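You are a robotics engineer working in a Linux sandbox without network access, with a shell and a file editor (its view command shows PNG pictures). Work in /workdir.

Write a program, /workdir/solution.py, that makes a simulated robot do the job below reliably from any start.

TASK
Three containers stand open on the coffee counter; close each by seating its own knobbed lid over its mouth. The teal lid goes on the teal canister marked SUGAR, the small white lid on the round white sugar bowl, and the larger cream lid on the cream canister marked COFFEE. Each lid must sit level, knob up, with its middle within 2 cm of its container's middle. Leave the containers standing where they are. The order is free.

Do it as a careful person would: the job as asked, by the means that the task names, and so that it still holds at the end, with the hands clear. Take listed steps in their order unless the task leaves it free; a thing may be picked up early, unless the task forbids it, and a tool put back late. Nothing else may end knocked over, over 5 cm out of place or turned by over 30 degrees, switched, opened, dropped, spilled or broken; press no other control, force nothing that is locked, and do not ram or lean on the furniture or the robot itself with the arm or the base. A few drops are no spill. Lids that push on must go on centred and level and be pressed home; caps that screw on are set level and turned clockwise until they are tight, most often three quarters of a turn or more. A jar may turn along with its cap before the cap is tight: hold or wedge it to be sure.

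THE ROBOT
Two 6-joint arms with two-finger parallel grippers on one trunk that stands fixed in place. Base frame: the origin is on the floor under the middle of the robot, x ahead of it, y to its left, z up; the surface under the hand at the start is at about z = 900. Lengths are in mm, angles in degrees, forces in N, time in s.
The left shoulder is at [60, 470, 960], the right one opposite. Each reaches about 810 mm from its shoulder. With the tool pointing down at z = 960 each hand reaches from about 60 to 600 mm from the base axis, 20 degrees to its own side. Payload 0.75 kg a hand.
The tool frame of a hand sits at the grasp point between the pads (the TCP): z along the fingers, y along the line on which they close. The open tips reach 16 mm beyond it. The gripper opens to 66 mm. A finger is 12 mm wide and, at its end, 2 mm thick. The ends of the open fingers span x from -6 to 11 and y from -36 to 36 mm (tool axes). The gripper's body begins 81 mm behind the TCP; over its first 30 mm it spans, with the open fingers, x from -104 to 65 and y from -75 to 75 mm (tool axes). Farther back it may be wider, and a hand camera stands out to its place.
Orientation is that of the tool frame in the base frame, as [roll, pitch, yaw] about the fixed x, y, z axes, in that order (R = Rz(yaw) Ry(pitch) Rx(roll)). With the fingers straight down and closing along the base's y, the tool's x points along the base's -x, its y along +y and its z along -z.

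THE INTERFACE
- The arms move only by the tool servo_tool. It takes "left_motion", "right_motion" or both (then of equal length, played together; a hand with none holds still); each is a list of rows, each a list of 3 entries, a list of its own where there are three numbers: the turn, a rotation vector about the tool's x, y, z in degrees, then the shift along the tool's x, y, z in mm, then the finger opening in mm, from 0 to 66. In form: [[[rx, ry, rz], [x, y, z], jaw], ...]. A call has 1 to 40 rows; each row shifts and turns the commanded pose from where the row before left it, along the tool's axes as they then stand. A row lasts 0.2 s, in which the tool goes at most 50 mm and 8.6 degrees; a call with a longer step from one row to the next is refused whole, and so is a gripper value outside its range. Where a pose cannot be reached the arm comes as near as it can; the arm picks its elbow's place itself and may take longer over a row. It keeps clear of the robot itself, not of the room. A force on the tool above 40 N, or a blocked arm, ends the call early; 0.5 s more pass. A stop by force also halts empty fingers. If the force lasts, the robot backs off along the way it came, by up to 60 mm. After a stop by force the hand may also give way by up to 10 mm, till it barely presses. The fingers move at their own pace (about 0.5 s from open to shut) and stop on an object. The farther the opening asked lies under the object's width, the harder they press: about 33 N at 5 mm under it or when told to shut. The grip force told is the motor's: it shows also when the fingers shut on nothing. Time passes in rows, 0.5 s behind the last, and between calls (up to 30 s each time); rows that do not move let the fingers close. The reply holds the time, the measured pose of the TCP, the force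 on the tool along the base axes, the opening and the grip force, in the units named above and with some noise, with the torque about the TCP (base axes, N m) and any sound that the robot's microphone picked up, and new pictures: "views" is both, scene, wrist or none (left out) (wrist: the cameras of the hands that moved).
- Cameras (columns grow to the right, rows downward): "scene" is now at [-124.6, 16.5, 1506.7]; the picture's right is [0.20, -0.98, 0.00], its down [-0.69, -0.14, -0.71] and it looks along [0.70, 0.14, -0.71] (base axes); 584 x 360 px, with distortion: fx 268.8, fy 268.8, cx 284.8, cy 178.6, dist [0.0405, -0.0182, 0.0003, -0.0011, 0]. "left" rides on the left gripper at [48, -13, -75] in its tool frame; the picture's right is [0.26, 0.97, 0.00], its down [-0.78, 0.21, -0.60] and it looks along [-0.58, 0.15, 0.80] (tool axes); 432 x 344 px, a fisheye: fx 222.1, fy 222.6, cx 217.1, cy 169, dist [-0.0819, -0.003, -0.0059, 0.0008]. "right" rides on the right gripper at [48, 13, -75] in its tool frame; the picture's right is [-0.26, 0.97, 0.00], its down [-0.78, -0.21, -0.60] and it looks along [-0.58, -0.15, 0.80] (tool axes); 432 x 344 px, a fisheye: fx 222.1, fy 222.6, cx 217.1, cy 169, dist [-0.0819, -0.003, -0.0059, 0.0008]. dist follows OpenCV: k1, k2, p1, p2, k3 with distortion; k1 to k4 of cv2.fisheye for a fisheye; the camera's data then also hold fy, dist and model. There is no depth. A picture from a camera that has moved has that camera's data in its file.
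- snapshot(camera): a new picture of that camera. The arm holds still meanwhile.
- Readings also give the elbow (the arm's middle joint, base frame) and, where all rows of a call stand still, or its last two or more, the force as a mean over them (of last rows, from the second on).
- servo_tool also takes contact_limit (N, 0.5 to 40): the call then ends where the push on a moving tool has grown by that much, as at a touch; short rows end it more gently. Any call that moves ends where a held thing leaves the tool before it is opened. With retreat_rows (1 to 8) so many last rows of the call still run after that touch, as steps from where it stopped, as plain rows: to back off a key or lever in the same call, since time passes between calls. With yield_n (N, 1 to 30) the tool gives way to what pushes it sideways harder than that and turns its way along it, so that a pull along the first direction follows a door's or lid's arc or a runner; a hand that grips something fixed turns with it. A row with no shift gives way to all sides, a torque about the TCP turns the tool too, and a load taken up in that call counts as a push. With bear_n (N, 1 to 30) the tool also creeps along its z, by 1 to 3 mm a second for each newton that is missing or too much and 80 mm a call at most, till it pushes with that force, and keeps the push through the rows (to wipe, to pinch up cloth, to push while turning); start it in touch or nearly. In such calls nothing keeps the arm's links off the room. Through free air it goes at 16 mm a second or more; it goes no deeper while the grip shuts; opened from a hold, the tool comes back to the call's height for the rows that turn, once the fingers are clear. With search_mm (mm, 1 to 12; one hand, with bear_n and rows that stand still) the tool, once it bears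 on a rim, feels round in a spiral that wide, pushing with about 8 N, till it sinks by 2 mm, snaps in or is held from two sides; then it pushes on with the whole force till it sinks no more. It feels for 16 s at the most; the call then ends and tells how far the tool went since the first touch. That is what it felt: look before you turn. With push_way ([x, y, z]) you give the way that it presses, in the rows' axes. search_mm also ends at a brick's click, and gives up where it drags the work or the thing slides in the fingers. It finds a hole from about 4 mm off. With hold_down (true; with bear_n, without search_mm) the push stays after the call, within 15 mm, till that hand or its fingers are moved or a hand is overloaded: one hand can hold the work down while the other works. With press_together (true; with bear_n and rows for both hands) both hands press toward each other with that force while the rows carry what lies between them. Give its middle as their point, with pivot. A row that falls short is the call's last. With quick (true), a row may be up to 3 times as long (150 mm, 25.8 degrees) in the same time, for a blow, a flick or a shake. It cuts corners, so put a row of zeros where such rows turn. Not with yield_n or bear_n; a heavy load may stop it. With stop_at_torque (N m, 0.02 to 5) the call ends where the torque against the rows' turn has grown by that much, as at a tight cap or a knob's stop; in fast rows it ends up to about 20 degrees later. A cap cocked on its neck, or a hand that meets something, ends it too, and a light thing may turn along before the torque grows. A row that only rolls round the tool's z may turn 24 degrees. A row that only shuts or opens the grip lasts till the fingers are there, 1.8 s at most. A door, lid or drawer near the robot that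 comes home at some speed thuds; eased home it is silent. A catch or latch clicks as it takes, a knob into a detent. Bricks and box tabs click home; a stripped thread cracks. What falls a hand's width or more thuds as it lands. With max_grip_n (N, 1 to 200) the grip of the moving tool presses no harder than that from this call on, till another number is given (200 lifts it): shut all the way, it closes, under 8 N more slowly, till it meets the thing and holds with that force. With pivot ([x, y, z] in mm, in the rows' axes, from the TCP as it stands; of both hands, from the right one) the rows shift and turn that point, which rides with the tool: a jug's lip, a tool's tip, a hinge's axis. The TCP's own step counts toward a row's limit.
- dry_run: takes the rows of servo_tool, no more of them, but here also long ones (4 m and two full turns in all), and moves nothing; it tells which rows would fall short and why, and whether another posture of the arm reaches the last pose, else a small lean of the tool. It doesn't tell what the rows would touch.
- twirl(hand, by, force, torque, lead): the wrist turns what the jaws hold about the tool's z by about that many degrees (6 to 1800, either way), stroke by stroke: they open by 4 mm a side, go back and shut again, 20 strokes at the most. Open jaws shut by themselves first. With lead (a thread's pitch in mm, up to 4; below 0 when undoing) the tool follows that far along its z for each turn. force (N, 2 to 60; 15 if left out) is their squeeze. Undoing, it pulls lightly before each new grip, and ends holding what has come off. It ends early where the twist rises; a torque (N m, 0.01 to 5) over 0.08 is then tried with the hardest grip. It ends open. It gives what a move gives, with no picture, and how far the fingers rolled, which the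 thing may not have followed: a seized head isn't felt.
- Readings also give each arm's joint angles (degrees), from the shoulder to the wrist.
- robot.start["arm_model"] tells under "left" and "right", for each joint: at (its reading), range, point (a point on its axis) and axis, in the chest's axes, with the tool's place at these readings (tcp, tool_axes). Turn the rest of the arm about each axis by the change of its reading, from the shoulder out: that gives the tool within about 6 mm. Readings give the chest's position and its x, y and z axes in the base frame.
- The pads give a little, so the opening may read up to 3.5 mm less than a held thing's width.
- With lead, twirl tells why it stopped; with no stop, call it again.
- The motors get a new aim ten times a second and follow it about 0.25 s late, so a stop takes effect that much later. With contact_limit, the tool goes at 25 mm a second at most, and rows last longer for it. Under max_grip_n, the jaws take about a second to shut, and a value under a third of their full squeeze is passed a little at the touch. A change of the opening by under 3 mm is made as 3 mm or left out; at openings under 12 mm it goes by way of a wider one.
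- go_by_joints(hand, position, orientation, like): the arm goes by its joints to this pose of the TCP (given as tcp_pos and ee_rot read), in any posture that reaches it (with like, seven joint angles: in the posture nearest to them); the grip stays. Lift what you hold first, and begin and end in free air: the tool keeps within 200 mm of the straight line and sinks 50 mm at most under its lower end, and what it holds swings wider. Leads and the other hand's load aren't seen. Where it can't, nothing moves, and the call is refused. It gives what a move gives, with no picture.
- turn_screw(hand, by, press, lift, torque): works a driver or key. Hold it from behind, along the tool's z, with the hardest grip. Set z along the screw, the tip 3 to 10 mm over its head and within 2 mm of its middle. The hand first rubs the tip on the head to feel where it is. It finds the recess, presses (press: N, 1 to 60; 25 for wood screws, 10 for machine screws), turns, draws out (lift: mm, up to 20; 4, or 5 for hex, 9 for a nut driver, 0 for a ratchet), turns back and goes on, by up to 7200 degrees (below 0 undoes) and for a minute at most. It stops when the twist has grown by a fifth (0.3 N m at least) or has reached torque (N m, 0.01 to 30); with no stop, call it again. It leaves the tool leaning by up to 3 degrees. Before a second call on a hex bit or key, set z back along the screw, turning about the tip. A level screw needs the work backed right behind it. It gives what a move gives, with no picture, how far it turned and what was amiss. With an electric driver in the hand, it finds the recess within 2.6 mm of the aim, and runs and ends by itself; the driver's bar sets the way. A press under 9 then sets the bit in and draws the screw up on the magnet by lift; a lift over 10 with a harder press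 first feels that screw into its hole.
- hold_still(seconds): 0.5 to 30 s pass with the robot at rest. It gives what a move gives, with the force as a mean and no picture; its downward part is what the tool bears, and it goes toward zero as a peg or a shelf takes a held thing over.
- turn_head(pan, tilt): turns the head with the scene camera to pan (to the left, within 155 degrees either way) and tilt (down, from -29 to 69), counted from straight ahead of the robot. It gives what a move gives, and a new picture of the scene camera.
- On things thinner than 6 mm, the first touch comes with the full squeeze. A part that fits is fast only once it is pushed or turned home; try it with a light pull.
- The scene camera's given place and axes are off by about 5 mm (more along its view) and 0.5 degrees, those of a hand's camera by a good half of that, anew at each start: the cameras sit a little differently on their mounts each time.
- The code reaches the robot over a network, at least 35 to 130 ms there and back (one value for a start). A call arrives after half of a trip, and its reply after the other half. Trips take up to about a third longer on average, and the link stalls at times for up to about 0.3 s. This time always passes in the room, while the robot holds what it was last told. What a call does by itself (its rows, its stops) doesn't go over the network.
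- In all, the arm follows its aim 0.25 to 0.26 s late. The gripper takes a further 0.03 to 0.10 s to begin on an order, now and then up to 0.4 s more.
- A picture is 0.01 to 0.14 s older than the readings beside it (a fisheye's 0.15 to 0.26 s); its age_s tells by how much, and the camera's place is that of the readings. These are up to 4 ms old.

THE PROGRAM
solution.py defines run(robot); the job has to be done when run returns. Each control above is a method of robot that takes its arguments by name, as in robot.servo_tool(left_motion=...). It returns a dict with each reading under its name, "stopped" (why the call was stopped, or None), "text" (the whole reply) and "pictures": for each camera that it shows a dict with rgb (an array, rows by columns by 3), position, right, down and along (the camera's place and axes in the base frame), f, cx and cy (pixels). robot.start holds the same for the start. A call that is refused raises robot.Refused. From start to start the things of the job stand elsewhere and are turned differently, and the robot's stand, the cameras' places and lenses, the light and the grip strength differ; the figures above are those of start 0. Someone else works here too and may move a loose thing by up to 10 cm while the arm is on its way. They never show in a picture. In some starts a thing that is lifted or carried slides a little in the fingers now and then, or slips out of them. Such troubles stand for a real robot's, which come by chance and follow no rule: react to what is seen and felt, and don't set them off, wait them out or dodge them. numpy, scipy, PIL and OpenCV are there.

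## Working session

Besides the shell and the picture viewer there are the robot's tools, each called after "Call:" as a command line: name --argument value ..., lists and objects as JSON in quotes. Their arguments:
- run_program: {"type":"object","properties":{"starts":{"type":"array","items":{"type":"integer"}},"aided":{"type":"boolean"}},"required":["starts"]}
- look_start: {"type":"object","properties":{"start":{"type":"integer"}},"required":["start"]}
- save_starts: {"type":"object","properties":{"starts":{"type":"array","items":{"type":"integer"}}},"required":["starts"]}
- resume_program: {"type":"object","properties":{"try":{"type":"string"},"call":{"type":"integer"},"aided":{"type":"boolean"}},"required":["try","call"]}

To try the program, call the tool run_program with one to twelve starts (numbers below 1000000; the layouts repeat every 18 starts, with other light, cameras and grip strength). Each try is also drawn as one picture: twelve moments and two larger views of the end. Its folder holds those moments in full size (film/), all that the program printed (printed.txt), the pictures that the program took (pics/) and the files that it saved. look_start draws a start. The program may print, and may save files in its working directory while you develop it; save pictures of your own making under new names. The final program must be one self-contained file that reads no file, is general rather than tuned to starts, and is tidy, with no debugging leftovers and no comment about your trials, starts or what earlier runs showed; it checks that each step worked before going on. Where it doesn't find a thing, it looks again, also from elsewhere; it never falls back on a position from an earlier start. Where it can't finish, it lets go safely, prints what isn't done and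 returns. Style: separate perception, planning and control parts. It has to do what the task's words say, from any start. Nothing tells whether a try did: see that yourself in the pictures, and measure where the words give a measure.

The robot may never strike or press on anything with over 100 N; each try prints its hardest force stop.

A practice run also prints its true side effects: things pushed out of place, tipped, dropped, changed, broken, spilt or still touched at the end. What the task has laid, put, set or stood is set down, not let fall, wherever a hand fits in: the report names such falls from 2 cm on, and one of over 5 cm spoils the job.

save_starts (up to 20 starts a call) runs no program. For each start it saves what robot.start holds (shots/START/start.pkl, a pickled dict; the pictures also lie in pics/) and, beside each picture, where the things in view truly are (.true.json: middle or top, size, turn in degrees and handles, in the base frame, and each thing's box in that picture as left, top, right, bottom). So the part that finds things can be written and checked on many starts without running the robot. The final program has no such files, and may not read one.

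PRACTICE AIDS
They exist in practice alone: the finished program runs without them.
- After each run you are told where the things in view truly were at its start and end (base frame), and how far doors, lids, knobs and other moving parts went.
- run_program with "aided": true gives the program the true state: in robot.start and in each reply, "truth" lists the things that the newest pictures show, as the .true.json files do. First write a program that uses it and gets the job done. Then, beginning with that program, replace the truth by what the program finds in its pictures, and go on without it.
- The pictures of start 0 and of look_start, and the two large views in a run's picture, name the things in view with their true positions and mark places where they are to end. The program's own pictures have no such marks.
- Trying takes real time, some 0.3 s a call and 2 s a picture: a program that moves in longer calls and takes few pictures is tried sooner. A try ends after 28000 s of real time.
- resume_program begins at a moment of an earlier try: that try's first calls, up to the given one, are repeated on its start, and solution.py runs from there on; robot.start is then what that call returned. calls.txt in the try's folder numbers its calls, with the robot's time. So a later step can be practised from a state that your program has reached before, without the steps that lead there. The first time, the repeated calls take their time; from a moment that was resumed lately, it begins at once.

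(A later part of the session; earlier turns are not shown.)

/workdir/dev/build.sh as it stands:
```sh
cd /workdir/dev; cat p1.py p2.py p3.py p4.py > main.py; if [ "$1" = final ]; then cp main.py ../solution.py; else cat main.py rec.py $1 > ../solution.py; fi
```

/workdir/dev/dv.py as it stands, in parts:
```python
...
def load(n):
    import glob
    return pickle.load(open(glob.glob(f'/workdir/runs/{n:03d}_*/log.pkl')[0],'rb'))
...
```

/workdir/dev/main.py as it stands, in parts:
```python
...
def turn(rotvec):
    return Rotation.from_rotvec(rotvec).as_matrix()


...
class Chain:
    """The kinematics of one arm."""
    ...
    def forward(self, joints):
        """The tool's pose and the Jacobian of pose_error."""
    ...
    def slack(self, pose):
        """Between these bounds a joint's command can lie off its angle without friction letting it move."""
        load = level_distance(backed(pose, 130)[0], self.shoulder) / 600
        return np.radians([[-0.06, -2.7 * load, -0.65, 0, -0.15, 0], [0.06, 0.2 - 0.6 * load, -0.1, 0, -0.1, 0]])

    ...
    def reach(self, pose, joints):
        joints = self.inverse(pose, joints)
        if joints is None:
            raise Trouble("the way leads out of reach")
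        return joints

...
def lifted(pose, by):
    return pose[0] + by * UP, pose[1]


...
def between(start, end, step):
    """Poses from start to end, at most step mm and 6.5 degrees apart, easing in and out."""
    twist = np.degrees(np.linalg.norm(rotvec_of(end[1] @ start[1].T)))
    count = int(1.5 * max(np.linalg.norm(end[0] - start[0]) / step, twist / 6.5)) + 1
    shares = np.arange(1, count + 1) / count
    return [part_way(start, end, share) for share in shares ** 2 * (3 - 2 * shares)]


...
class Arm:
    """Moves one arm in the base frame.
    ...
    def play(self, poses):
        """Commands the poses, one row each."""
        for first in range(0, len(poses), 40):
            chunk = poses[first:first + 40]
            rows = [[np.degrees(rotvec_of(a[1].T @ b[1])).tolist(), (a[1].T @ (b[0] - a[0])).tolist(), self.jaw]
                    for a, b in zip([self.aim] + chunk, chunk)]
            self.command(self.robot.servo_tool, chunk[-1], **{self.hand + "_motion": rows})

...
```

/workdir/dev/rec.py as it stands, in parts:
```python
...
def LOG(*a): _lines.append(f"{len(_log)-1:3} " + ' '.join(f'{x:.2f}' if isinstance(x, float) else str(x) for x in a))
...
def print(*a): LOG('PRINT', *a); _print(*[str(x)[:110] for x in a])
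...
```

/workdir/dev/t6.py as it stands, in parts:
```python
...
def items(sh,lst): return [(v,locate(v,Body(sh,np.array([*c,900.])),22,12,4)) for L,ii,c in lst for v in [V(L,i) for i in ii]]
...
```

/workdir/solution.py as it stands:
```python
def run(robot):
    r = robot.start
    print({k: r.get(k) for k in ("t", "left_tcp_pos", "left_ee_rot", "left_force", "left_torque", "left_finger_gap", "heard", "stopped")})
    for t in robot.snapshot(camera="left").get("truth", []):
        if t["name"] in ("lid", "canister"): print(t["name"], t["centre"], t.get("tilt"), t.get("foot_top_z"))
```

```bash
cd /workdir/dev && sh build.sh final && md5sum ../solution.py && grep -n "class Chain" p*.py && sed -n '/^class Chain/,/^def /p' p3.py | head -190
```

```text
6ec05c5fae9b4b9d699f2e6bf729a359  ../solution.py
p3.py:21:class Chain:
class Chain:
    """The kinematics of one arm."""

    def __init__(self, start, hand):
        model = start["arm_model"][hand]
        origin, frame = np.array(start["chest position"]), np.array(start["chest axes"])
        self.live = [i for i, (low, high) in enumerate(model["range"]) if high > low]
        self.home = np.radians(model["at"])[self.live]
        self.limits = np.radians(model["range"])[self.live]
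        self.points = np.array(model["point"])[self.live] @ frame + origin
        self.axes = unit(np.array(model["axis"])[self.live] @ frame)
        self.tcp = np.array(model["tcp"]) @ frame + origin
        self.tool = Rotation.from_matrix((np.array(model["tool_axes"]) @ frame).T).as_matrix()
        self.shoulder = self.points[1]

    def bearing(self, point):
        return np.degrees(np.arctan2(point[1] - self.shoulder[1], point[0] - self.shoulder[0]))

    def forward(self, joints):
        """The tool's pose and the Jacobian of pose_error."""
        rotation, shift, points, axes = np.eye(3), np.zeros(3), [], []
        for point, axis, spin in zip(self.points, self.axes, turn(self.axes * (joints - self.home)[:, None])):
            points.append(rotation @ point + shift)
            axes.append(rotation @ axis)
            rotation = rotation @ spin
            shift = points[-1] - rotation @ point
        tcp, axes = rotation @ self.tcp + shift, np.array(axes)
        return (tcp, rotation @ self.tool), np.c_[np.cross(axes, tcp - points), 200 * axes].T

    def inverse(self, pose, joints):
        """Joint angles for the pose, continued from the given ones, or None."""
        for _ in range(16):
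            reached, jacobian = self.forward(joints)
            error = pose_error(pose, reached)
            if np.linalg.norm(error) < 0.02:
                return joints
            step = joint_step(jacobian, error)
            joints = joints + step * min(1, 0.5 / np.abs(step).max())
        return None

    def strain(self, joints):
        """0 for an easy posture, rising near a stretched elbow or a straight wrist; inf if unusable."""
        if joints is None or np.any(joints < self.limits[:, 0] + 0.06) or np.any(joints > self.limits[:, 1] - 0.06):
            return np.inf
        elbow, wrist = np.degrees(joints[[2, 4]])
        if elbow < 28 or wrist < 12:
            return np.inf
        return max(0, 58 - elbow) / 10 + max(0, 24 - wrist) / 8

    def path_strain(self, poses, joints):
        worst = 0.0
        for pose in poses:
            joints = self.inverse(pose, joints)
            worst = max(worst, self.strain(joints))
            if worst == np.inf:
                break
        return worst

    def slack(self, pose):
        """Between these bounds a joint's command can lie off its angle without friction letting it move."""
        load = level_distance(backed(pose, 130)[0], self.shoulder) / 600
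        return np.radians([[-0.06, -2.7 * load, -0.65, 0, -0.15, 0], [0.06, 0.2 - 0.6 * load, -0.1, 0, -0.1, 0]])

    def commands(self, poses, aim, joints):
        """Commands, going on from the aim, that lead the soft joints along the poses."""
        joints = self.reach(poses[0], joints)
        first = lead = self.reach(aim, joints) - joints
        path, leads = [joints], []
        for pose in poses[1:]:
            path.append(self.reach(pose, path[-1]))
            way, (low, high) = path[-1] - path[-2], self.slack(pose)
            moving = np.abs(way) > 0.08 * np.abs(way[:3]).max()
            lead = np.where(moving, np.where(way > 0, high, low), np.clip(lead, low, high))
            leads.append(lead)
        run_up = np.linspace(first, leads[0], 2 + int(np.abs(leads[0] - first).max() / 0.02))[1:]
        padded = np.array([leads[0], *leads, lead, lead])
        leads = np.vstack([run_up, (padded[:-2] + padded[1:-1] + padded[2:]) / 3])
        path = path[:1] * len(run_up) + path[1:] + path[-1:]
        return [self.forward(joints + lead)[0] for joints, lead in zip(path, leads)]

    def fine_commands(self, start, end, aim, joints, trend):
        """Commands for a small, slow move. Joints that go on as they last went (trend) need no more lead."""
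        joints = self.reach(start, joints)
        jacobian, error = self.forward(joints)[1], pose_error(end, start)
        way, lead = joint_step(jacobian, error), self.reach(aim, joints) - joints
        if -0.01 < way[1] < 0:    # rather than turn the sticky shoulder back a little, let the wrist make up for it
            weights = np.repeat([1, 0.15], 3)
            way = joint_step(weights[:, None] * jacobian * [1, 0, 1, 1, 1, 1], weights * error)
        low, high = self.slack(end)
        starting = (np.abs(way) * np.linalg.norm(jacobian, axis=0) > 0.8) & (np.sign(way) * trend < 0.0025)
        lead = np.where(starting, np.where(way > 0, np.maximum(lead, high), np.minimum(lead, low)), lead)
        first, last = self.forward(joints + lead)[0], self.forward(joints + lead + way)[0]
        return between(aim, first, 12.0) + between(first, last, 2.5) + [last]

    def reach(self, pose, joints):
        joints = self.inverse(pose, joints)
        if joints is None:
            raise Trouble("the way leads out of reach")
        return joints

    def facing(self, point):
        """An ordinary posture with the arm turned to the point."""
        waist = self.home[0] + self.axes[0][2] * np.radians(self.bearing(point) - self.bearing(self.points[4]))
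        return np.array([waist, 0.2, 1.3, 0.0, 1.0, 0.0])


def pose_error(wanted, actual):
```

```bash
cd /workdir/dev && sed -n 1,60p p3.py; ls ../runs | tr '\n' ' '
```

```text
# ----------------------------------------------------------------------------------------------
# Planning
# ----------------------------------------------------------------------------------------------

STAND_OFF = 85.0                # how far back along the fingers an approach begins
TRAVEL_HEIGHT = COUNTER + 185   # the empty hand crosses the counter no lower than this
HOVER = 24.0                    # height of a carried lid above what it passes
SAG = 8.0                       # allowance for the hand lying lower than planned


def box_points(xs, ys, zs):
    return np.array(list(itertools.product(*(np.linspace(a, b, int(abs(b - a) / 15) + 2) for a, b in (xs, ys, zs)))))


# Points on the open gripper, in the tool frame: fingers, camera, body and wrist.
GRIPPER = np.vstack([box_points((-6, 11), (-36, 36), (-10, 16)), box_points((-15, 20), (-72, 72), (-81, -28)),
                     box_points((33, 65), (-28, 28), (-90, -62)), box_points((-104, 65), (-40, 40), (-111, -81)),
                     box_points((-40, 40), (-95, 95), (-135, -81)), box_points((-40, 40), (-40, 40), (-230, -135))])


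class Chain:
    """The kinematics of one arm."""

    def __init__(self, start, hand):
        model = start["arm_model"][hand]
        origin, frame = np.array(start["chest position"]), np.array(start["chest axes"])
        self.live = [i for i, (low, high) in enumerate(model["range"]) if high > low]
        self.home = np.radians(model["at"])[self.live]
        self.limits = np.radians(model["range"])[self.live]
        self.points = np.array(model["point"])[self.live] @ frame + origin
        self.axes = unit(np.array(model["axis"])[self.live] @ frame)
        self.tcp = np.array(model["tcp"]) @ frame + origin
        self.tool = Rotation.from_matrix((np.array(model["tool_axes"]) @ frame).T).as_matrix()
        self.shoulder = self.points[1]

    def bearing(self, point):
        return np.degrees(np.arctan2(point[1] - self.shoulder[1], point[0] - self.shoulder[0]))

    def forward(self, joints):
        """The tool's pose and the Jacobian of pose_error."""
        rotation, shift, points, axes = np.eye(3), np.zeros(3), [], []
        for point, axis, spin in zip(self.points, self.axes, turn(self.axes * (joints - self.home)[:, None])):
            points.append(rotation @ point + shift)
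            axes.append(rotation @ axis)
            rotation = rotation @ spin
            shift = points[-1] - rotation @ point
        tcp, axes = rotation @ self.tcp + shift, np.array(axes)
        return (tcp, rotation @ self.tool), np.c_[np.cross(axes, tcp - points), 200 * axes].T

    def inverse(self, pose, joints):
        """Joint angles for the pose, continued from the given ones, or None."""
        for _ in range(16):
            reached, jacobian = self.forward(joints)
            error = pose_error(pose, reached)
            if np.linalg.norm(error) < 0.02:
                return joints
            step = joint_step(jacobian, error)
            joints = joints + step * min(1, 0.5 / np.abs(step).max())
        return None

002_start0 003_start0 004_start4 006_start4 007_start1 007_start17 007_start8 008_start8 009_start8 010_start14 010_start2 010_start7 011_start10 011_start2 011_start3 011_start5 011_start6 011_start9 012_start11 012_start12 012_start13 012_start15 012_start16 012_start6 013_start12 013_start13 013_start17 013_start19 013_start22 013_start8 014_start23 014_start26 014_start27 014_start41 014_start44 014_start8 015_start0 015_start1 015_start7 016_start16 016_start17 016_start3 017_start1008 017_start1009 017_start1010 017_start1011 017_start1012 017_start1013 017_start1014 017_start1015 017_start1016 018_start1017 018_start1018 018_start1019 018_start1020 018_start1021 018_start1022 018_start1023 018_start1024 018_start1025 019_start1021 020_start1021 021_start1021 022_start1021 
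```

```bash
cd /workdir/dev && cat > e1.py <<'E'
import pickle,glob,sys,numpy as np,os
from scipy.spatial.transform import Rotation
import main as M
np.set_printoptions(precision=2,suppress=True,linewidth=220)
for d in sys.argv[1:]:
    d='/workdir/runs/'+d
    L=pickle.load(open(d+'/log.pkl','rb')); A={i:(h,a) for i,h,a in pickle.load(open(d+'/aims.pkl','rb'))}
    idx=sorted(A)
    for n,i in enumerate(idx):
        h=A[i][0]
        if n<4 or A[idx[n-1]][0]!=h: continue
        g0,g1=L[idx[n-1]][1][h+'_finger_gap'],L[i][1][h+'_finger_gap']
        if 15<g0<23 and g1>g0+6 and L[i][1][h+'_tcp_pos'][2]>1005:
            ch=M.Chain(L[0][1],h); print(os.path.basename(d),h)
            for j in idx[n-4:n+1]:
                q=L[j][1]; pose=(np.array(q[h+'_tcp_pos']),Rotation.from_euler('xyz',q[h+'_ee_rot'],degrees=True).as_matrix())
                jt=ch.reach(pose,np.radians(q[h+'_joint angles'])[ch.live]); lead=np.degrees(ch.reach(A[j][1],jt)-jt)
                print('  ',j,pose[0].round(1),lead[[0,1,2,4]],np.round(q[h+'_force']),q[h+'_finger_gap'],q.get('heard') or '')
E
python3 e1.py 019_start1021 016_start16 016_start17 016_start3 015_start0 015_start1 015_start7
```

```text
019_start1021 right
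   85 [ 500.8 -227.4 1021.9] [-0.02 -0.2   0.18  0.37] [ 0. -0.  4.] 19.7 snap
   87 [ 500.8 -227.4 1021.9] [-0.02 -0.08  0.69 -0.26] [10.  5. 14.] 19.7 
   88 [ 500.9 -227.3 1021.8] [-0.01  0.24  0.79 -0.3 ] [ 7.  4. 18.] 19.7 
   89 [ 501.  -227.1 1021.9] [ 0.06 -0.34 -0.3   0.17] [4. 2. 6.] 19.7 
   90 [ 500.7 -226.8 1022.3] [-0.   -0.35 -0.17 -0.05] [-4. -3. -1.] 29.6 
019_start1021 left
   139 [ 458.9   59.7 1026.4] [ 0.15  1.1  -0.42  0.47] [-3.  3. 10.] 19.6 
   140 [ 459.    59.7 1026.3] [0.1  1.32 0.11 0.35] [-5.  5. 12.] 19.6 
   141 [ 459.9   59.  1026.4] [0.04 1.54 0.2  0.73] [ 6. -6. 22.] 19.6 
   142 [ 460.2   58.8 1026.6] [ 0.06 -0.51 -0.15 -0.01] [-0. -1.  6.] 19.6 
   143 [ 460.2   58.8 1026.6] [ 0.06 -0.51 -0.15 -0.01] [-0.  1.  1.] 29.6 
016_start16 right
   102 [ 488.4  -56.2 1022.6] [-0.01  1.64 -0.57  1.36] [-8. -8. 10.] 19.7 
   103 [ 488.4  -56.1 1022.5] [ 0.04  1.67 -0.02  0.89] [-10.  -9.   9.] 19.7 
   104 [ 489.9  -54.7 1022.7] [0.01 1.65 0.47 0.1 ] [ 4.  3. 22.] 19.7 
   105 [ 490.6  -53.9 1022.9] [ 0.02 -0.49 -0.32  0.42] [13. 12. 13.] 19.7 
   106 [ 489.8  -52.6 1022.6] [-0.09 -0.43 -0.55  0.79] [13. 13. 13.] 29.6 
016_start16 left
   232 [ 384.2  185.9 1022.4] [ 0.08 -0.07  0.32 -0.15] [ 2. -1. 10.] 19.7 
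   233 [ 384.1  185.8 1021.5] [0.14 0.09 0.41 0.02] [ 3. -4. 12.] 19.7 snap
   235 [ 385.1  185.2 1021.8] [0.22 0.33 0.67 0.11] [ 7. -5. 19.] 19.7 
   236 [ 385.2  185.  1021.8] [ 0.06 -0.35 -0.11 -0.11] [ 2. -3.  7.] 19.7 
   237 [ 385.1  184.3 1021.9] [ 0.02 -0.33 -0.19  0.14] [ 3. -4.  7.] 29.6 
016_start17 right
   133 [ 409.7 -122.9 1017.1] [ 0.04 -0.06  0.05 -0.23] [1. 1. 9.] 19.6 
   134 [ 410.4 -122.5 1015.9] [-0.09  0.04  0.07  0.27] [2. 1. 8.] 19.6 snap
   136 [ 410.9 -121.9 1015.9] [-0.13  0.27  0.27  0.33] [ 7.  8. 17.] 19.6 
   137 [ 411.3 -121.4 1015.9] [ 0.04 -0.41 -0.2   0.16] [3. 2. 7.] 19.6 
   138 [ 411.1 -120.5 1015.7] [-0.05 -0.37 -0.41  0.62] [6. 6. 9.] 29.5 
016_start17 left
   230 [ 439.8   67.5 1021.9] [-0.47 -0.03  0.29  0.33] [-3.  2.  7.] 19.6 snap
   232 [ 441.2   66.4 1022. ] [-0.51  0.09  0.56 -0.01] [  8. -11.  16.] 19.6 
   233 [ 441.1   66.5 1022. ] [-0.49  0.42  0.34  1.  ] [ 13. -16.  19.] 19.6 
   234 [ 441.2   66.  1022. ] [-0.08 -0.45 -0.26  0.17] [ 11. -10.  13.] 19.6 
   235 [ 441.2   65.9 1022.1] [-0.09 -0.46 -0.23  0.15] [ 2. -2.  0.] 29.7 
016_start3 right
   149 [ 575.4 -255.4 1018.9] [0.02 1.27 0.06 0.36] [ 3.  1. 16.] 19.7 
   150 [ 575.5 -255.4 1018.9] [0.08 1.5  0.25 0.27] [-3. -2. 16.] 19.7 
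   151 [ 575.6 -255.4 1018.9] [0.11 1.73 0.46 0.18] [-2. -2. 18.] 19.7 
   152 [ 575.6 -255.2 1018.7] [ 0.07 -0.5  -0.17 -0.08] [-7. -4.  0.] 19.7 
   153 [ 574.8 -256.  1018.3] [ 0.02 -0.46 -0.19 -0.38] [-6. -3. -1.] 29.8 
016_start3 left
   203 [ 459.3   61.4 1023.7] [-0.23  0.47  0.27 -0.14] [-5.  4.  4.] 19.7 
   204 [ 459.5   61.5 1023.7] [-0.24  0.64  0.55 -0.24] [-7.  4.  4.] 19.7 
   205 [ 459.7   61.3 1023.7] [-0.25  0.81  0.78 -0.18] [ 8. -8. 17.] 19.7 
   206 [ 459.7   61.3 1023.7] [-0.02 -0.49 -0.17 -0.1 ] [-1.  1.  1.] 19.7 
   207 [ 459.8   62.1 1023.5] [ 0.02 -0.51 -0.1  -0.35] [ 1.  1. -0.] 29.8 
015_start0 right
   114 [ 371.2 -256.9  944. ] [ 0.25  0.43  0.59 -0.75] [3. 0. 9.] 65.9 
   116 [ 370.6 -255.7  943.9] [ 0.2   0.51  0.25 -0.02] [-2. -1.  4.] 19.8 
   118 [ 370.  -254.6 1057.8] [-0.59 -1.2  -0.86  0.35] [  2.   2. -10.] 19.8 
   120 [ 566.5 -157.4 1062.5] [-0.09 -0.13 -0.16 -0.36] [-20. -13. -10.] 19.8 
   122 [ 567.  -157.2 1062.9] [-0.08 -0.12 -0.17 -0.16] [11.  7.  8.] 29.8 
015_start0 right
   150 [ 572.2 -155.4 1020.3] [-0.14  0.48  0.95 -0.73] [-1. -0.  9.] 19.8 
   151 [ 573.4 -154.4 1020.3] [-0.07  0.43  1.39 -0.33] [10.  7. 15.] 19.8 
   152 [ 573.2 -154.6 1020.2] [0.04 0.5  1.6  0.5 ] [20. 12. 18.] 19.8 
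   153 [ 572.5 -155.8 1020.2] [ 0.01 -0.55  0.07 -0.8 ] [-13.  -8.  -5.] 19.8 pop
   154 [ 573.1 -155.3 1020.2] [-0.01 -0.54 -0.06 -0.38] [12.  8.  7.] 29.8 snap
015_start0 left
   234 [ 462.3  161.5 1020.6] [0.22 0.31 0.31 0.13] [ 9. -7. 16.] 19.8 
   235 [ 462.4  161.4 1020.6] [0.1  0.61 0.34 0.48] [ 6. -4. 16.] 19.8 
   236 [ 462.4  161.4 1020.5] [-0.16  0.9   0.36  0.86] [ 9. -8. 20.] 19.8 
   237 [ 462.5  161.4 1020.6] [ 0.06 -0.42 -0.13 -0.13] [ 2. -3.  7.] 19.8 
   238 [ 462.6  161.4 1020.7] [ 0.14 -0.38 -0.19  0.  ] [-2.  1.  0.] 29.8 
015_start1 left
   21 [330.4  45.4 937.5] [-0.04 -0.21 -0.08 -0.35] [ 3. -0.  6.] 65.9 
   23 [329.   44.7 936.5] [-0.   -0.3  -0.13 -0.3 ] [-3.  3.  4.] 18.6 
   25 [ 330.2   44.6 1022.2] [ 0.16 -2.31 -0.43 -0.35] [  1.  -0. -10.] 18.6 
   27 [ 448.8  -15.1 1020.9] [-0.29 -0.38 -1.16  0.07] [-14.  16.  -7.] 18.6 
   29 [ 450.1  -14.  1020.9] [-0.25 -0.38 -1.17  0.06] [-8. 10. -1.] 30.6 
015_start1 right
   147 [ 370.1 -248.9  944.2] [-0.31  0.06 -0.76 -0.31] [-10.  -7.   1.] 65.9 
   149 [ 371.8 -249.4  945.3] [ 0.12  0.   -0.5  -0.43] [-10.  -9.  -1.] 19.8 
   151 [ 372.1 -246.9 1055.7] [-0.37 -2.06 -0.48 -0.05] [ 1.  2. -9.] 19.8 
   153 [ 500.4 -157.8 1058. ] [ 0.25 -0.09 -1.07  0.21] [-17. -12. -10.] 19.8 
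   155 [ 499.8 -157.1 1058.1] [ 0.25 -0.07 -1.08  0.2 ] [-3. -1. -2.] 29.8 
015_start1 right
   192 [ 500.1 -163.8 1025.1] [-0.01 -0.16  0.99 -0.82] [ 3.  1. 11.] 19.4 snap
   193 [ 500.3 -163.2 1024.7] [ 0.03  0.09  0.91 -0.34] [12.  7. 17.] 19.2 
   194 [ 500.1 -163.3 1024.7] [-0.01  0.51  0.6   0.7 ] [15.  8. 19.] 19.2 
   195 [ 499.9 -163.2 1024.7] [-0.   -0.44 -0.12 -0.18] [ 0. -0.  2.] 19.2 
   196 [ 500.  -163.3 1024.7] [ 0.02 -0.45 -0.11 -0.19] [-2.  0.  1.] 29.1 
015_start1 left
   218 [368.7 243.8 943.5] [-0.36 -0.06  0.01 -0.57] [ 0. -2.  7.] 65.8 
   220 [369.9 244.1 944.2] [-0.32  0.01 -0.14 -0.  ] [-1.  2.  6.] 20.0 
   222 [ 370.7  243.4 1054.5] [-0.08 -1.69 -0.85  0.29] [ 3. -1. -9.] 20.0 
   224 [ 542.7  133.7 1054.8] [-0.29 -0.37 -0.97  0.17] [-16.  11.  -7.] 20.0 
   226 [ 543.4  134.3 1055.3] [-0.29 -0.43 -0.78  0.03] [-17.  11.  -7.] 30.1 
015_start7 right
   145 [ 542.8 -185.9 1025. ] [ 0.1  -0.29 -0.14  0.48] [ 2. -1.  8.] 19.6 snap
   147 [ 542.8 -185.8 1025. ] [ 0.07 -0.25  0.47 -0.18] [ 9.  4. 14.] 19.6 
   148 [ 543.5 -185.5 1024.7] [ 0.02 -0.08  0.65 -0.03] [11.  6. 18.] 19.6 
   149 [ 543.5 -185.5 1024.8] [ 0.05 -0.48 -0.15 -0.12] [-3. -2.  5.] 19.6 
   150 [ 543.9 -185.9 1025.1] [ 0.07 -0.45 -0.18 -0.03] [-3. -2.  2.] 29.7 
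015_start7 left
   172 [371.3 201.9 942.6] [ 0.02 -0.31 -0.22  0.15] [-3.  3.  2.] 66.1 
   174 [371.5 201.  945.5] [-0.18  0.02 -0.17  0.26] [-2.  1.  6.] 19.9 
   176 [ 372.1  199.6 1054.6] [-0.23 -2.   -1.03  0.43] [ 0. -2. -9.] 19.9 
   178 [ 418.   102.9 1056.9] [-0.11 -0.36 -0.96  0.23] [-11.  11.  -7.] 19.9 
   180 [ 418.   102.9 1056.9] [-0.11 -0.36 -0.96  0.23] [ 2. -2.  2.] 30.0 
```

```bash
cd /workdir/dev && cat > inj3.py <<'E'

# ---- stress test of the release
_press0 = Arm.press
def _ease(s, below, step):
    offset = s.chain.forward(s.joints)[1] @ ([0.1, 0.9] @ s.chain.slack(s.pose))
    s.play(between(s.aim, lifted((s.pose[0] + offset[:3], turn(offset[3:] / 200) @ s.pose[1]), -below), step))
def _press(s):
    _press0(s)
    for k in range(4):
        for below, step in ((0, 15.0), (0, 3.0), (4, 3.0), (7, 3.0)):
            p = s.pose[0].copy(); _ease(s, below, step)
            a = (s.pose[0] - p, s.force.round(), s.pressed_home)
            s.play([s.aim] * 2)
            LOG('EASE', below, step, *a, '| then', s.pose[0] - p, s.force.round(), s.pressed_home)
            _press0(s)
Arm.press = _press
E
sh build.sh inj3.py; md5sum ../solution.py
```

```text
f69563aba91c64dcd57e4c894adf4360  ../solution.py
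```

Call:
run_program --starts '[1021,0]' --aided true

```text
start 1021: the program ran to its end; ended at 742 s after 430 calls; force stops 0; side effects: none; picture: runs/023_start1021/film.png
truly, at the start (base frame, mm): lid middle [370.0, 150.0, 922.0], turned -90.0 degrees; canister middle [460.0, 60.0, 945.0], turned -90.0 degrees; sugar bowl lid middle [334.0, -52.0, 918.0], turned -128.0 degrees; sugar bowl middle [543.0, -92.0, 932.0], turned 37.0 degrees; lid middle [370.0, -350.0, 922.0], turned -90.0 degrees; canister middle [500.0, -231.0, 945.0], turned 64.0 degrees; milk jug middle [565.0, 187.0, 955.0], turned -118.0 degrees; bar cloth middle [618.0, -403.0, 901.0], its own corners [[539.0, -318.0, 901.0], [534.0, -477.0, 901.0], [693.0, -484.0, 903.0], [698.0, -325.0, 901.0]], 100% lying open; blue latte cup middle [576.0, 334.0, 932.0], turned 110.0 degrees; steam wand middle [707.0, 204.0, 1097.0], turned to -0.0 degrees (shut 0.0, open 45.0)
truly, at the end (base frame, mm): lid middle [370.0, 150.0, 922.0], turned -90.0 degrees; canister middle [460.0, 60.0, 945.0], turned -90.0 degrees; sugar bowl lid middle [544.0, -91.0, 976.0], turned -154.0 degrees; sugar bowl middle [543.0, -92.0, 932.0], turned 38.0 degrees; lid middle [548.0, -229.0, 998.0], turned -80.0 degrees; canister middle [548.0, -229.0, 945.0], turned 58.0 degrees; bar cloth middle [618.0, -403.0, 901.0], its own corners [[539.0, -318.0, 901.0], [534.0, -477.0, 901.0], [693.0, -484.0, 903.0], [698.0, -325.0, 901.0]], 100% lying open; saucer middle [800.0, -370.0, 910.0], turned -90.0 degrees; pastry brush middle [800.0, -580.0, 906.0], turned 5.0 degrees; teaspoon middle [820.0, -490.0, 907.0], turned -5.0 degrees; small milk jug middle [833.0, -208.0, 945.0],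 turned -70.0 degrees; blue latte cup middle [576.0, 334.0, 932.0], turned 110.0 degrees; green latte cup middle [989.0, -373.0, 932.0], turned -130.0 degrees; grind button middle [696.0, 374.0, 1168.0], slid to -0.0 (shut 0.0, open 2.0); power button middle [702.0, 374.0, 1192.0], slid to -0.0 (shut 0.0, open 2.0); dose dial middle [693.0, 331.0, 1176.0], turned to 60.0 degrees (shut 0.0, open 60.0)
truly, parts that move: steam wand turns from 0 (shut) to 45 (open) degrees: -0 at the start, -0 to -0 on the way, -0 at the end; grind button slides from 0 (shut) to 2 (open) mm: -0 at the start, -0 to -0 on the way, -0 at the end; power button slides from 0 (shut) to 2 (open) mm: -0 at the start, -0 to -0 on the way, -0 at the end; dose dial turns from 0 (shut) to 60 (open) degrees: 60 at the start, 60 to 60 on the way, 60 at the end; steam dial turns from 0 (shut) to 60 (open) degrees: 0 at the start, 0 to 0 on the way, 0 at the end; two-cup button slides from 0 (shut) to 2 (open) mm: -0 at the start, -0 to -0 on the way, -0 at the end; one-cup button slides from 0 (shut) to 2 (open) mm: -0 at the start, -0 to -0 on the way, -0 at the end; top coffee cabinet drawer slides from 0 (shut) to 475 (open) mm: 0 at the start, 0 to 0 on the way, 0 at the end
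COFFEE canister: the cream lid does not sit right
COFFEE canister: the cream lid does not sit right
COFFEE canister: the right hand does not get clear
COFFEE canister: the right hand does not get clear
the right hand does not get clear
Not done: the COFFEE canister is not closed with the cream lid.
Not done: the SUGAR canister is not closed with the teal lid.

start 0: the program ran to its end; ended at 2484 s after 1333 calls; force stops 0; side effects: canister was pushed out of place; picture: runs/023_start0/film.png
truly, at the start (base frame, mm): lid middle [370.0, 250.0, 922.0], turned -90.0 degrees; canister middle [460.0, 160.0, 945.0], turned -90.0 degrees; sugar bowl lid middle [408.0, -125.0, 918.0], turned -157.0 degrees; sugar bowl middle [522.0, 24.0, 932.0], turned 129.0 degrees; lid middle [370.0, -250.0, 922.0], turned -90.0 degrees; canister middle [569.0, -149.0, 945.0], turned 87.0 degrees; milk jug middle [565.0, 286.0, 955.0], turned -118.0 degrees; bar cloth middle [618.0, -303.0, 901.0], its own corners [[539.0, -218.0, 901.0], [534.0, -377.0, 901.0], [693.0, -384.0, 903.0], [698.0, -225.0, 901.0]], 100% lying open
truly, at the end (base frame, mm): lid middle [525.0, 95.0, 997.0], turned -86.0 degrees; canister middle [525.0, 95.0, 945.0], turned -93.0 degrees; sugar bowl lid middle [530.0, 4.0, 976.0], turned -122.0 degrees; sugar bowl middle [530.0, 3.0, 932.0], turned 120.0 degrees; lid middle [608.0, -72.0, 998.0], turned -101.0 degrees; canister middle [608.0, -72.0, 945.0], turned 87.0 degrees; blue latte cup middle [576.0, 434.0, 932.0], turned 110.0 degrees; milk jug middle [565.0, 286.0, 955.0], turned -118.0 degrees; dose dial middle [693.0, 431.0, 1176.0], turned to 60.0 degrees (shut 0.0, open 60.0); grind button middle [696.0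, 474.0, 1168.0], slid to -0.0 (shut 0.0, open 2.0); power button middle [702.0, 474.0, 1192.0], slid to -0.0 (shut 0.0, open 2.0); program button middle [699.0, 386.0, 1180.0], slid to -0.0 (shut 0.0, open 2.0); one-cup button middle [699.0, 355.0, 1180.0], slid to -0.0 (shut 0.0, open 2.0); two-cup button middle [699.0, 324.0, 1180.0], slid to -0.0 (shut 0.0, open 2.0); top coffee cabinet drawer middle [505.0, 350.0, 771.0], slid to 0.0 (shut 0.0, open 475.0); bar cloth middle [618.0, -303.0, 901.0], its own corners [[539.0, -218.0, 901.0], [534.0, -377.0, 901.0], [693.0, -384.0, 903.0], [698.0, -225.0, 901.0]], 100% lying open
truly, parts that move: grind button slides from 0 (shut) to 2 (open) mm: -0 at the start, -0 to -0 on the way, -0 at the end; dose dial turns from 0 (shut) to 60 (open) degrees: 60 at the start, 60 to 60 on the way, 60 at the end; power button slides from 0 (shut) to 2 (open) mm: -0 at the start, -0 to -0 on the way, -0 at the end; program button slides from 0 (shut) to 2 (open) mm: -0 at the start, -0 to -0 on the way, -0 at the end; one-cup button slides from 0 (shut) to 2 (open) mm: -0 at the start, -0 to -0 on the way, -0 at the end; two-cup button slides from 0 (shut) to 2 (open) mm: -0 at the start, -0 to -0 on the way, -0 at the end; top coffee cabinet drawer slides from 0 (shut) to 475 (open) mm: 0 at the start, 0 to 0 on the way, 0 at the end; steam wand turns from 0 (shut) to 45 (open) degrees: -0 at the start, -0 to -0 on the way, -0 at the end
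COFFEE canister: the cream lid does not sit right
COFFEE canister: the cream lid does not sit right
COFFEE canister: the cream lid does not sit right
COFFEE canister: the COFFEE canister is not found
COFFEE canister: the COFFEE canister is not found
SUGAR canister: the teal lid does not sit right
SUGAR canister: the teal lid does not sit right
SUGAR canister: the teal lid does not sit right
SUGAR canister: the SUGAR canister is not found
SUGAR canister: the SUGAR canister is not found
COFFEE canister: the COFFEE canister is not found
COFFEE canister: the COFFEE canister is not found
COFFEE canister: the COFFEE canister is not found
COFFEE canister: the COFFEE canister is not found
COFFEE canister: the COFFEE canister is not found
SUGAR canister: the SUGAR canister is not found
SUGAR canister: the SUGAR canister is not found
SUGAR canister: the SUGAR canister is not found
SUGAR canister: the SUGAR canister is not found
SUGAR canister: the SUGAR canister is not found
Not done: the COFFEE canister is not closed with the cream lid.
Not done: the SUGAR canister is not closed with the teal lid.
```

```bash
cd /workdir/dev && sh build.sh final; python3 - <<'E'
import re,numpy as np,collections
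R=collections.defaultdict(list)
for d in ('023_start1021','023_start0'):
    for l in open(f'../runs/{d}/dev.txt'):
        if 'EASE' in l:
            t=l.split('EASE')[1]; n=[float(x) for x in re.findall(r'-?\d+\.?\d*(?:e-?\+?\d+)?',t)]; b=re.findall('True|False',t)
            R[(n[0],n[1])].append(n[2:]+[b[0]=='False',b[1]=='False'])
np.set_printoptions(precision=1,suppress=True,linewidth=200)
for k,v in R.items():
    v=np.array(v); print(k,len(v),'pops',v[:,-2:].sum(0),'rise max',v[:,2].max(),v[:,8].max(),'fz min/mean',v[:,5].min(),v[:,5].mean(),v[:,11].min(),v[:,11].mean(),'side mean/max',np.hypot(v[:,0],v[:,1]).mean(),np.hypot(v[:,0],v[:,1]).max(),np.hypot(v[:,6],v[:,7]).mean())
E
grep -n -E "PRINT|STOP|TEXT.*reach" ../runs/023_start1021/dev.txt | cut -c1-260 | head -40
```

```text
(0.0, 15.0) 32 pops [1. 1.] rise max 0.2 0.3 fz min/mean -5.0 3.40625 -5.0 3.59375 side mean/max 0.31392694568833135 0.9899494936611665 0.36615402267615726
(0.0, 3.0) 32 pops [4. 3.] rise max 0.4 0.4 fz min/mean -4.0 3.34375 -4.0 2.90625 side mean/max 0.48096389207096746 1.2 0.5105882682639561
(4.0, 3.0) 32 pops [2. 0.] rise max 0.3 0.3 fz min/mean 3.0 6.96875 -0.0 6.6875 side mean/max 1.0351018102288059 1.8384776310850237 1.0891918342676257
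(7.0, 3.0) 32 pops [0. 0.] rise max 0.7 0.7 fz min/mean 8.0 11.1875 7.0 10.9375 side mean/max 1.8805278943388442 2.7658633371878665 1.917372285489289
209:232 PRINT COFFEE canister: the cream lid does not sit right
365:409 PRINT COFFEE canister: the cream lid does not sit right
371:417 TEXT right hand out of reach, approached as far as the arm can: row 2 (row 2: the arm is stretched; short by 6.0 mm and 0.0 degrees)
372:417 PRINT COFFEE canister: the right hand does not get clear
378:426 TEXT right hand out of reach, approached as far as the arm can: row 2 (row 2: the arm is stretched; short by 8.0 mm and 0.0 degrees)
379:426 PRINT COFFEE canister: the right hand does not get clear
380:427 TEXT right hand out of reach, approached as far as the arm can: row 2 (row 2: the arm is stretched; short by 14.0 mm and 0.0 degrees)
381:428 TEXT right hand out of reach, approached as far as the arm can: row 1 (row 1: the arm is stretched; short by 4.0 mm and 0.0 degrees)
382:429 TEXT right hand out of reach, approached as far as the arm can: row 2 (row 2: the arm is stretched; short by 10.0 mm and 0.0 degrees)
383:430 TEXT right hand out of reach, approached as far as the arm can: row 2 (row 2: the arm is stretched; short by 10.0 mm and 0.0 degrees)
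384:430 PRINT the right hand does not get clear
385:430 PRINT Not done: the COFFEE canister is not closed with the cream lid.
386:430 PRINT Not done: the SUGAR canister is not closed with the teal lid.
```

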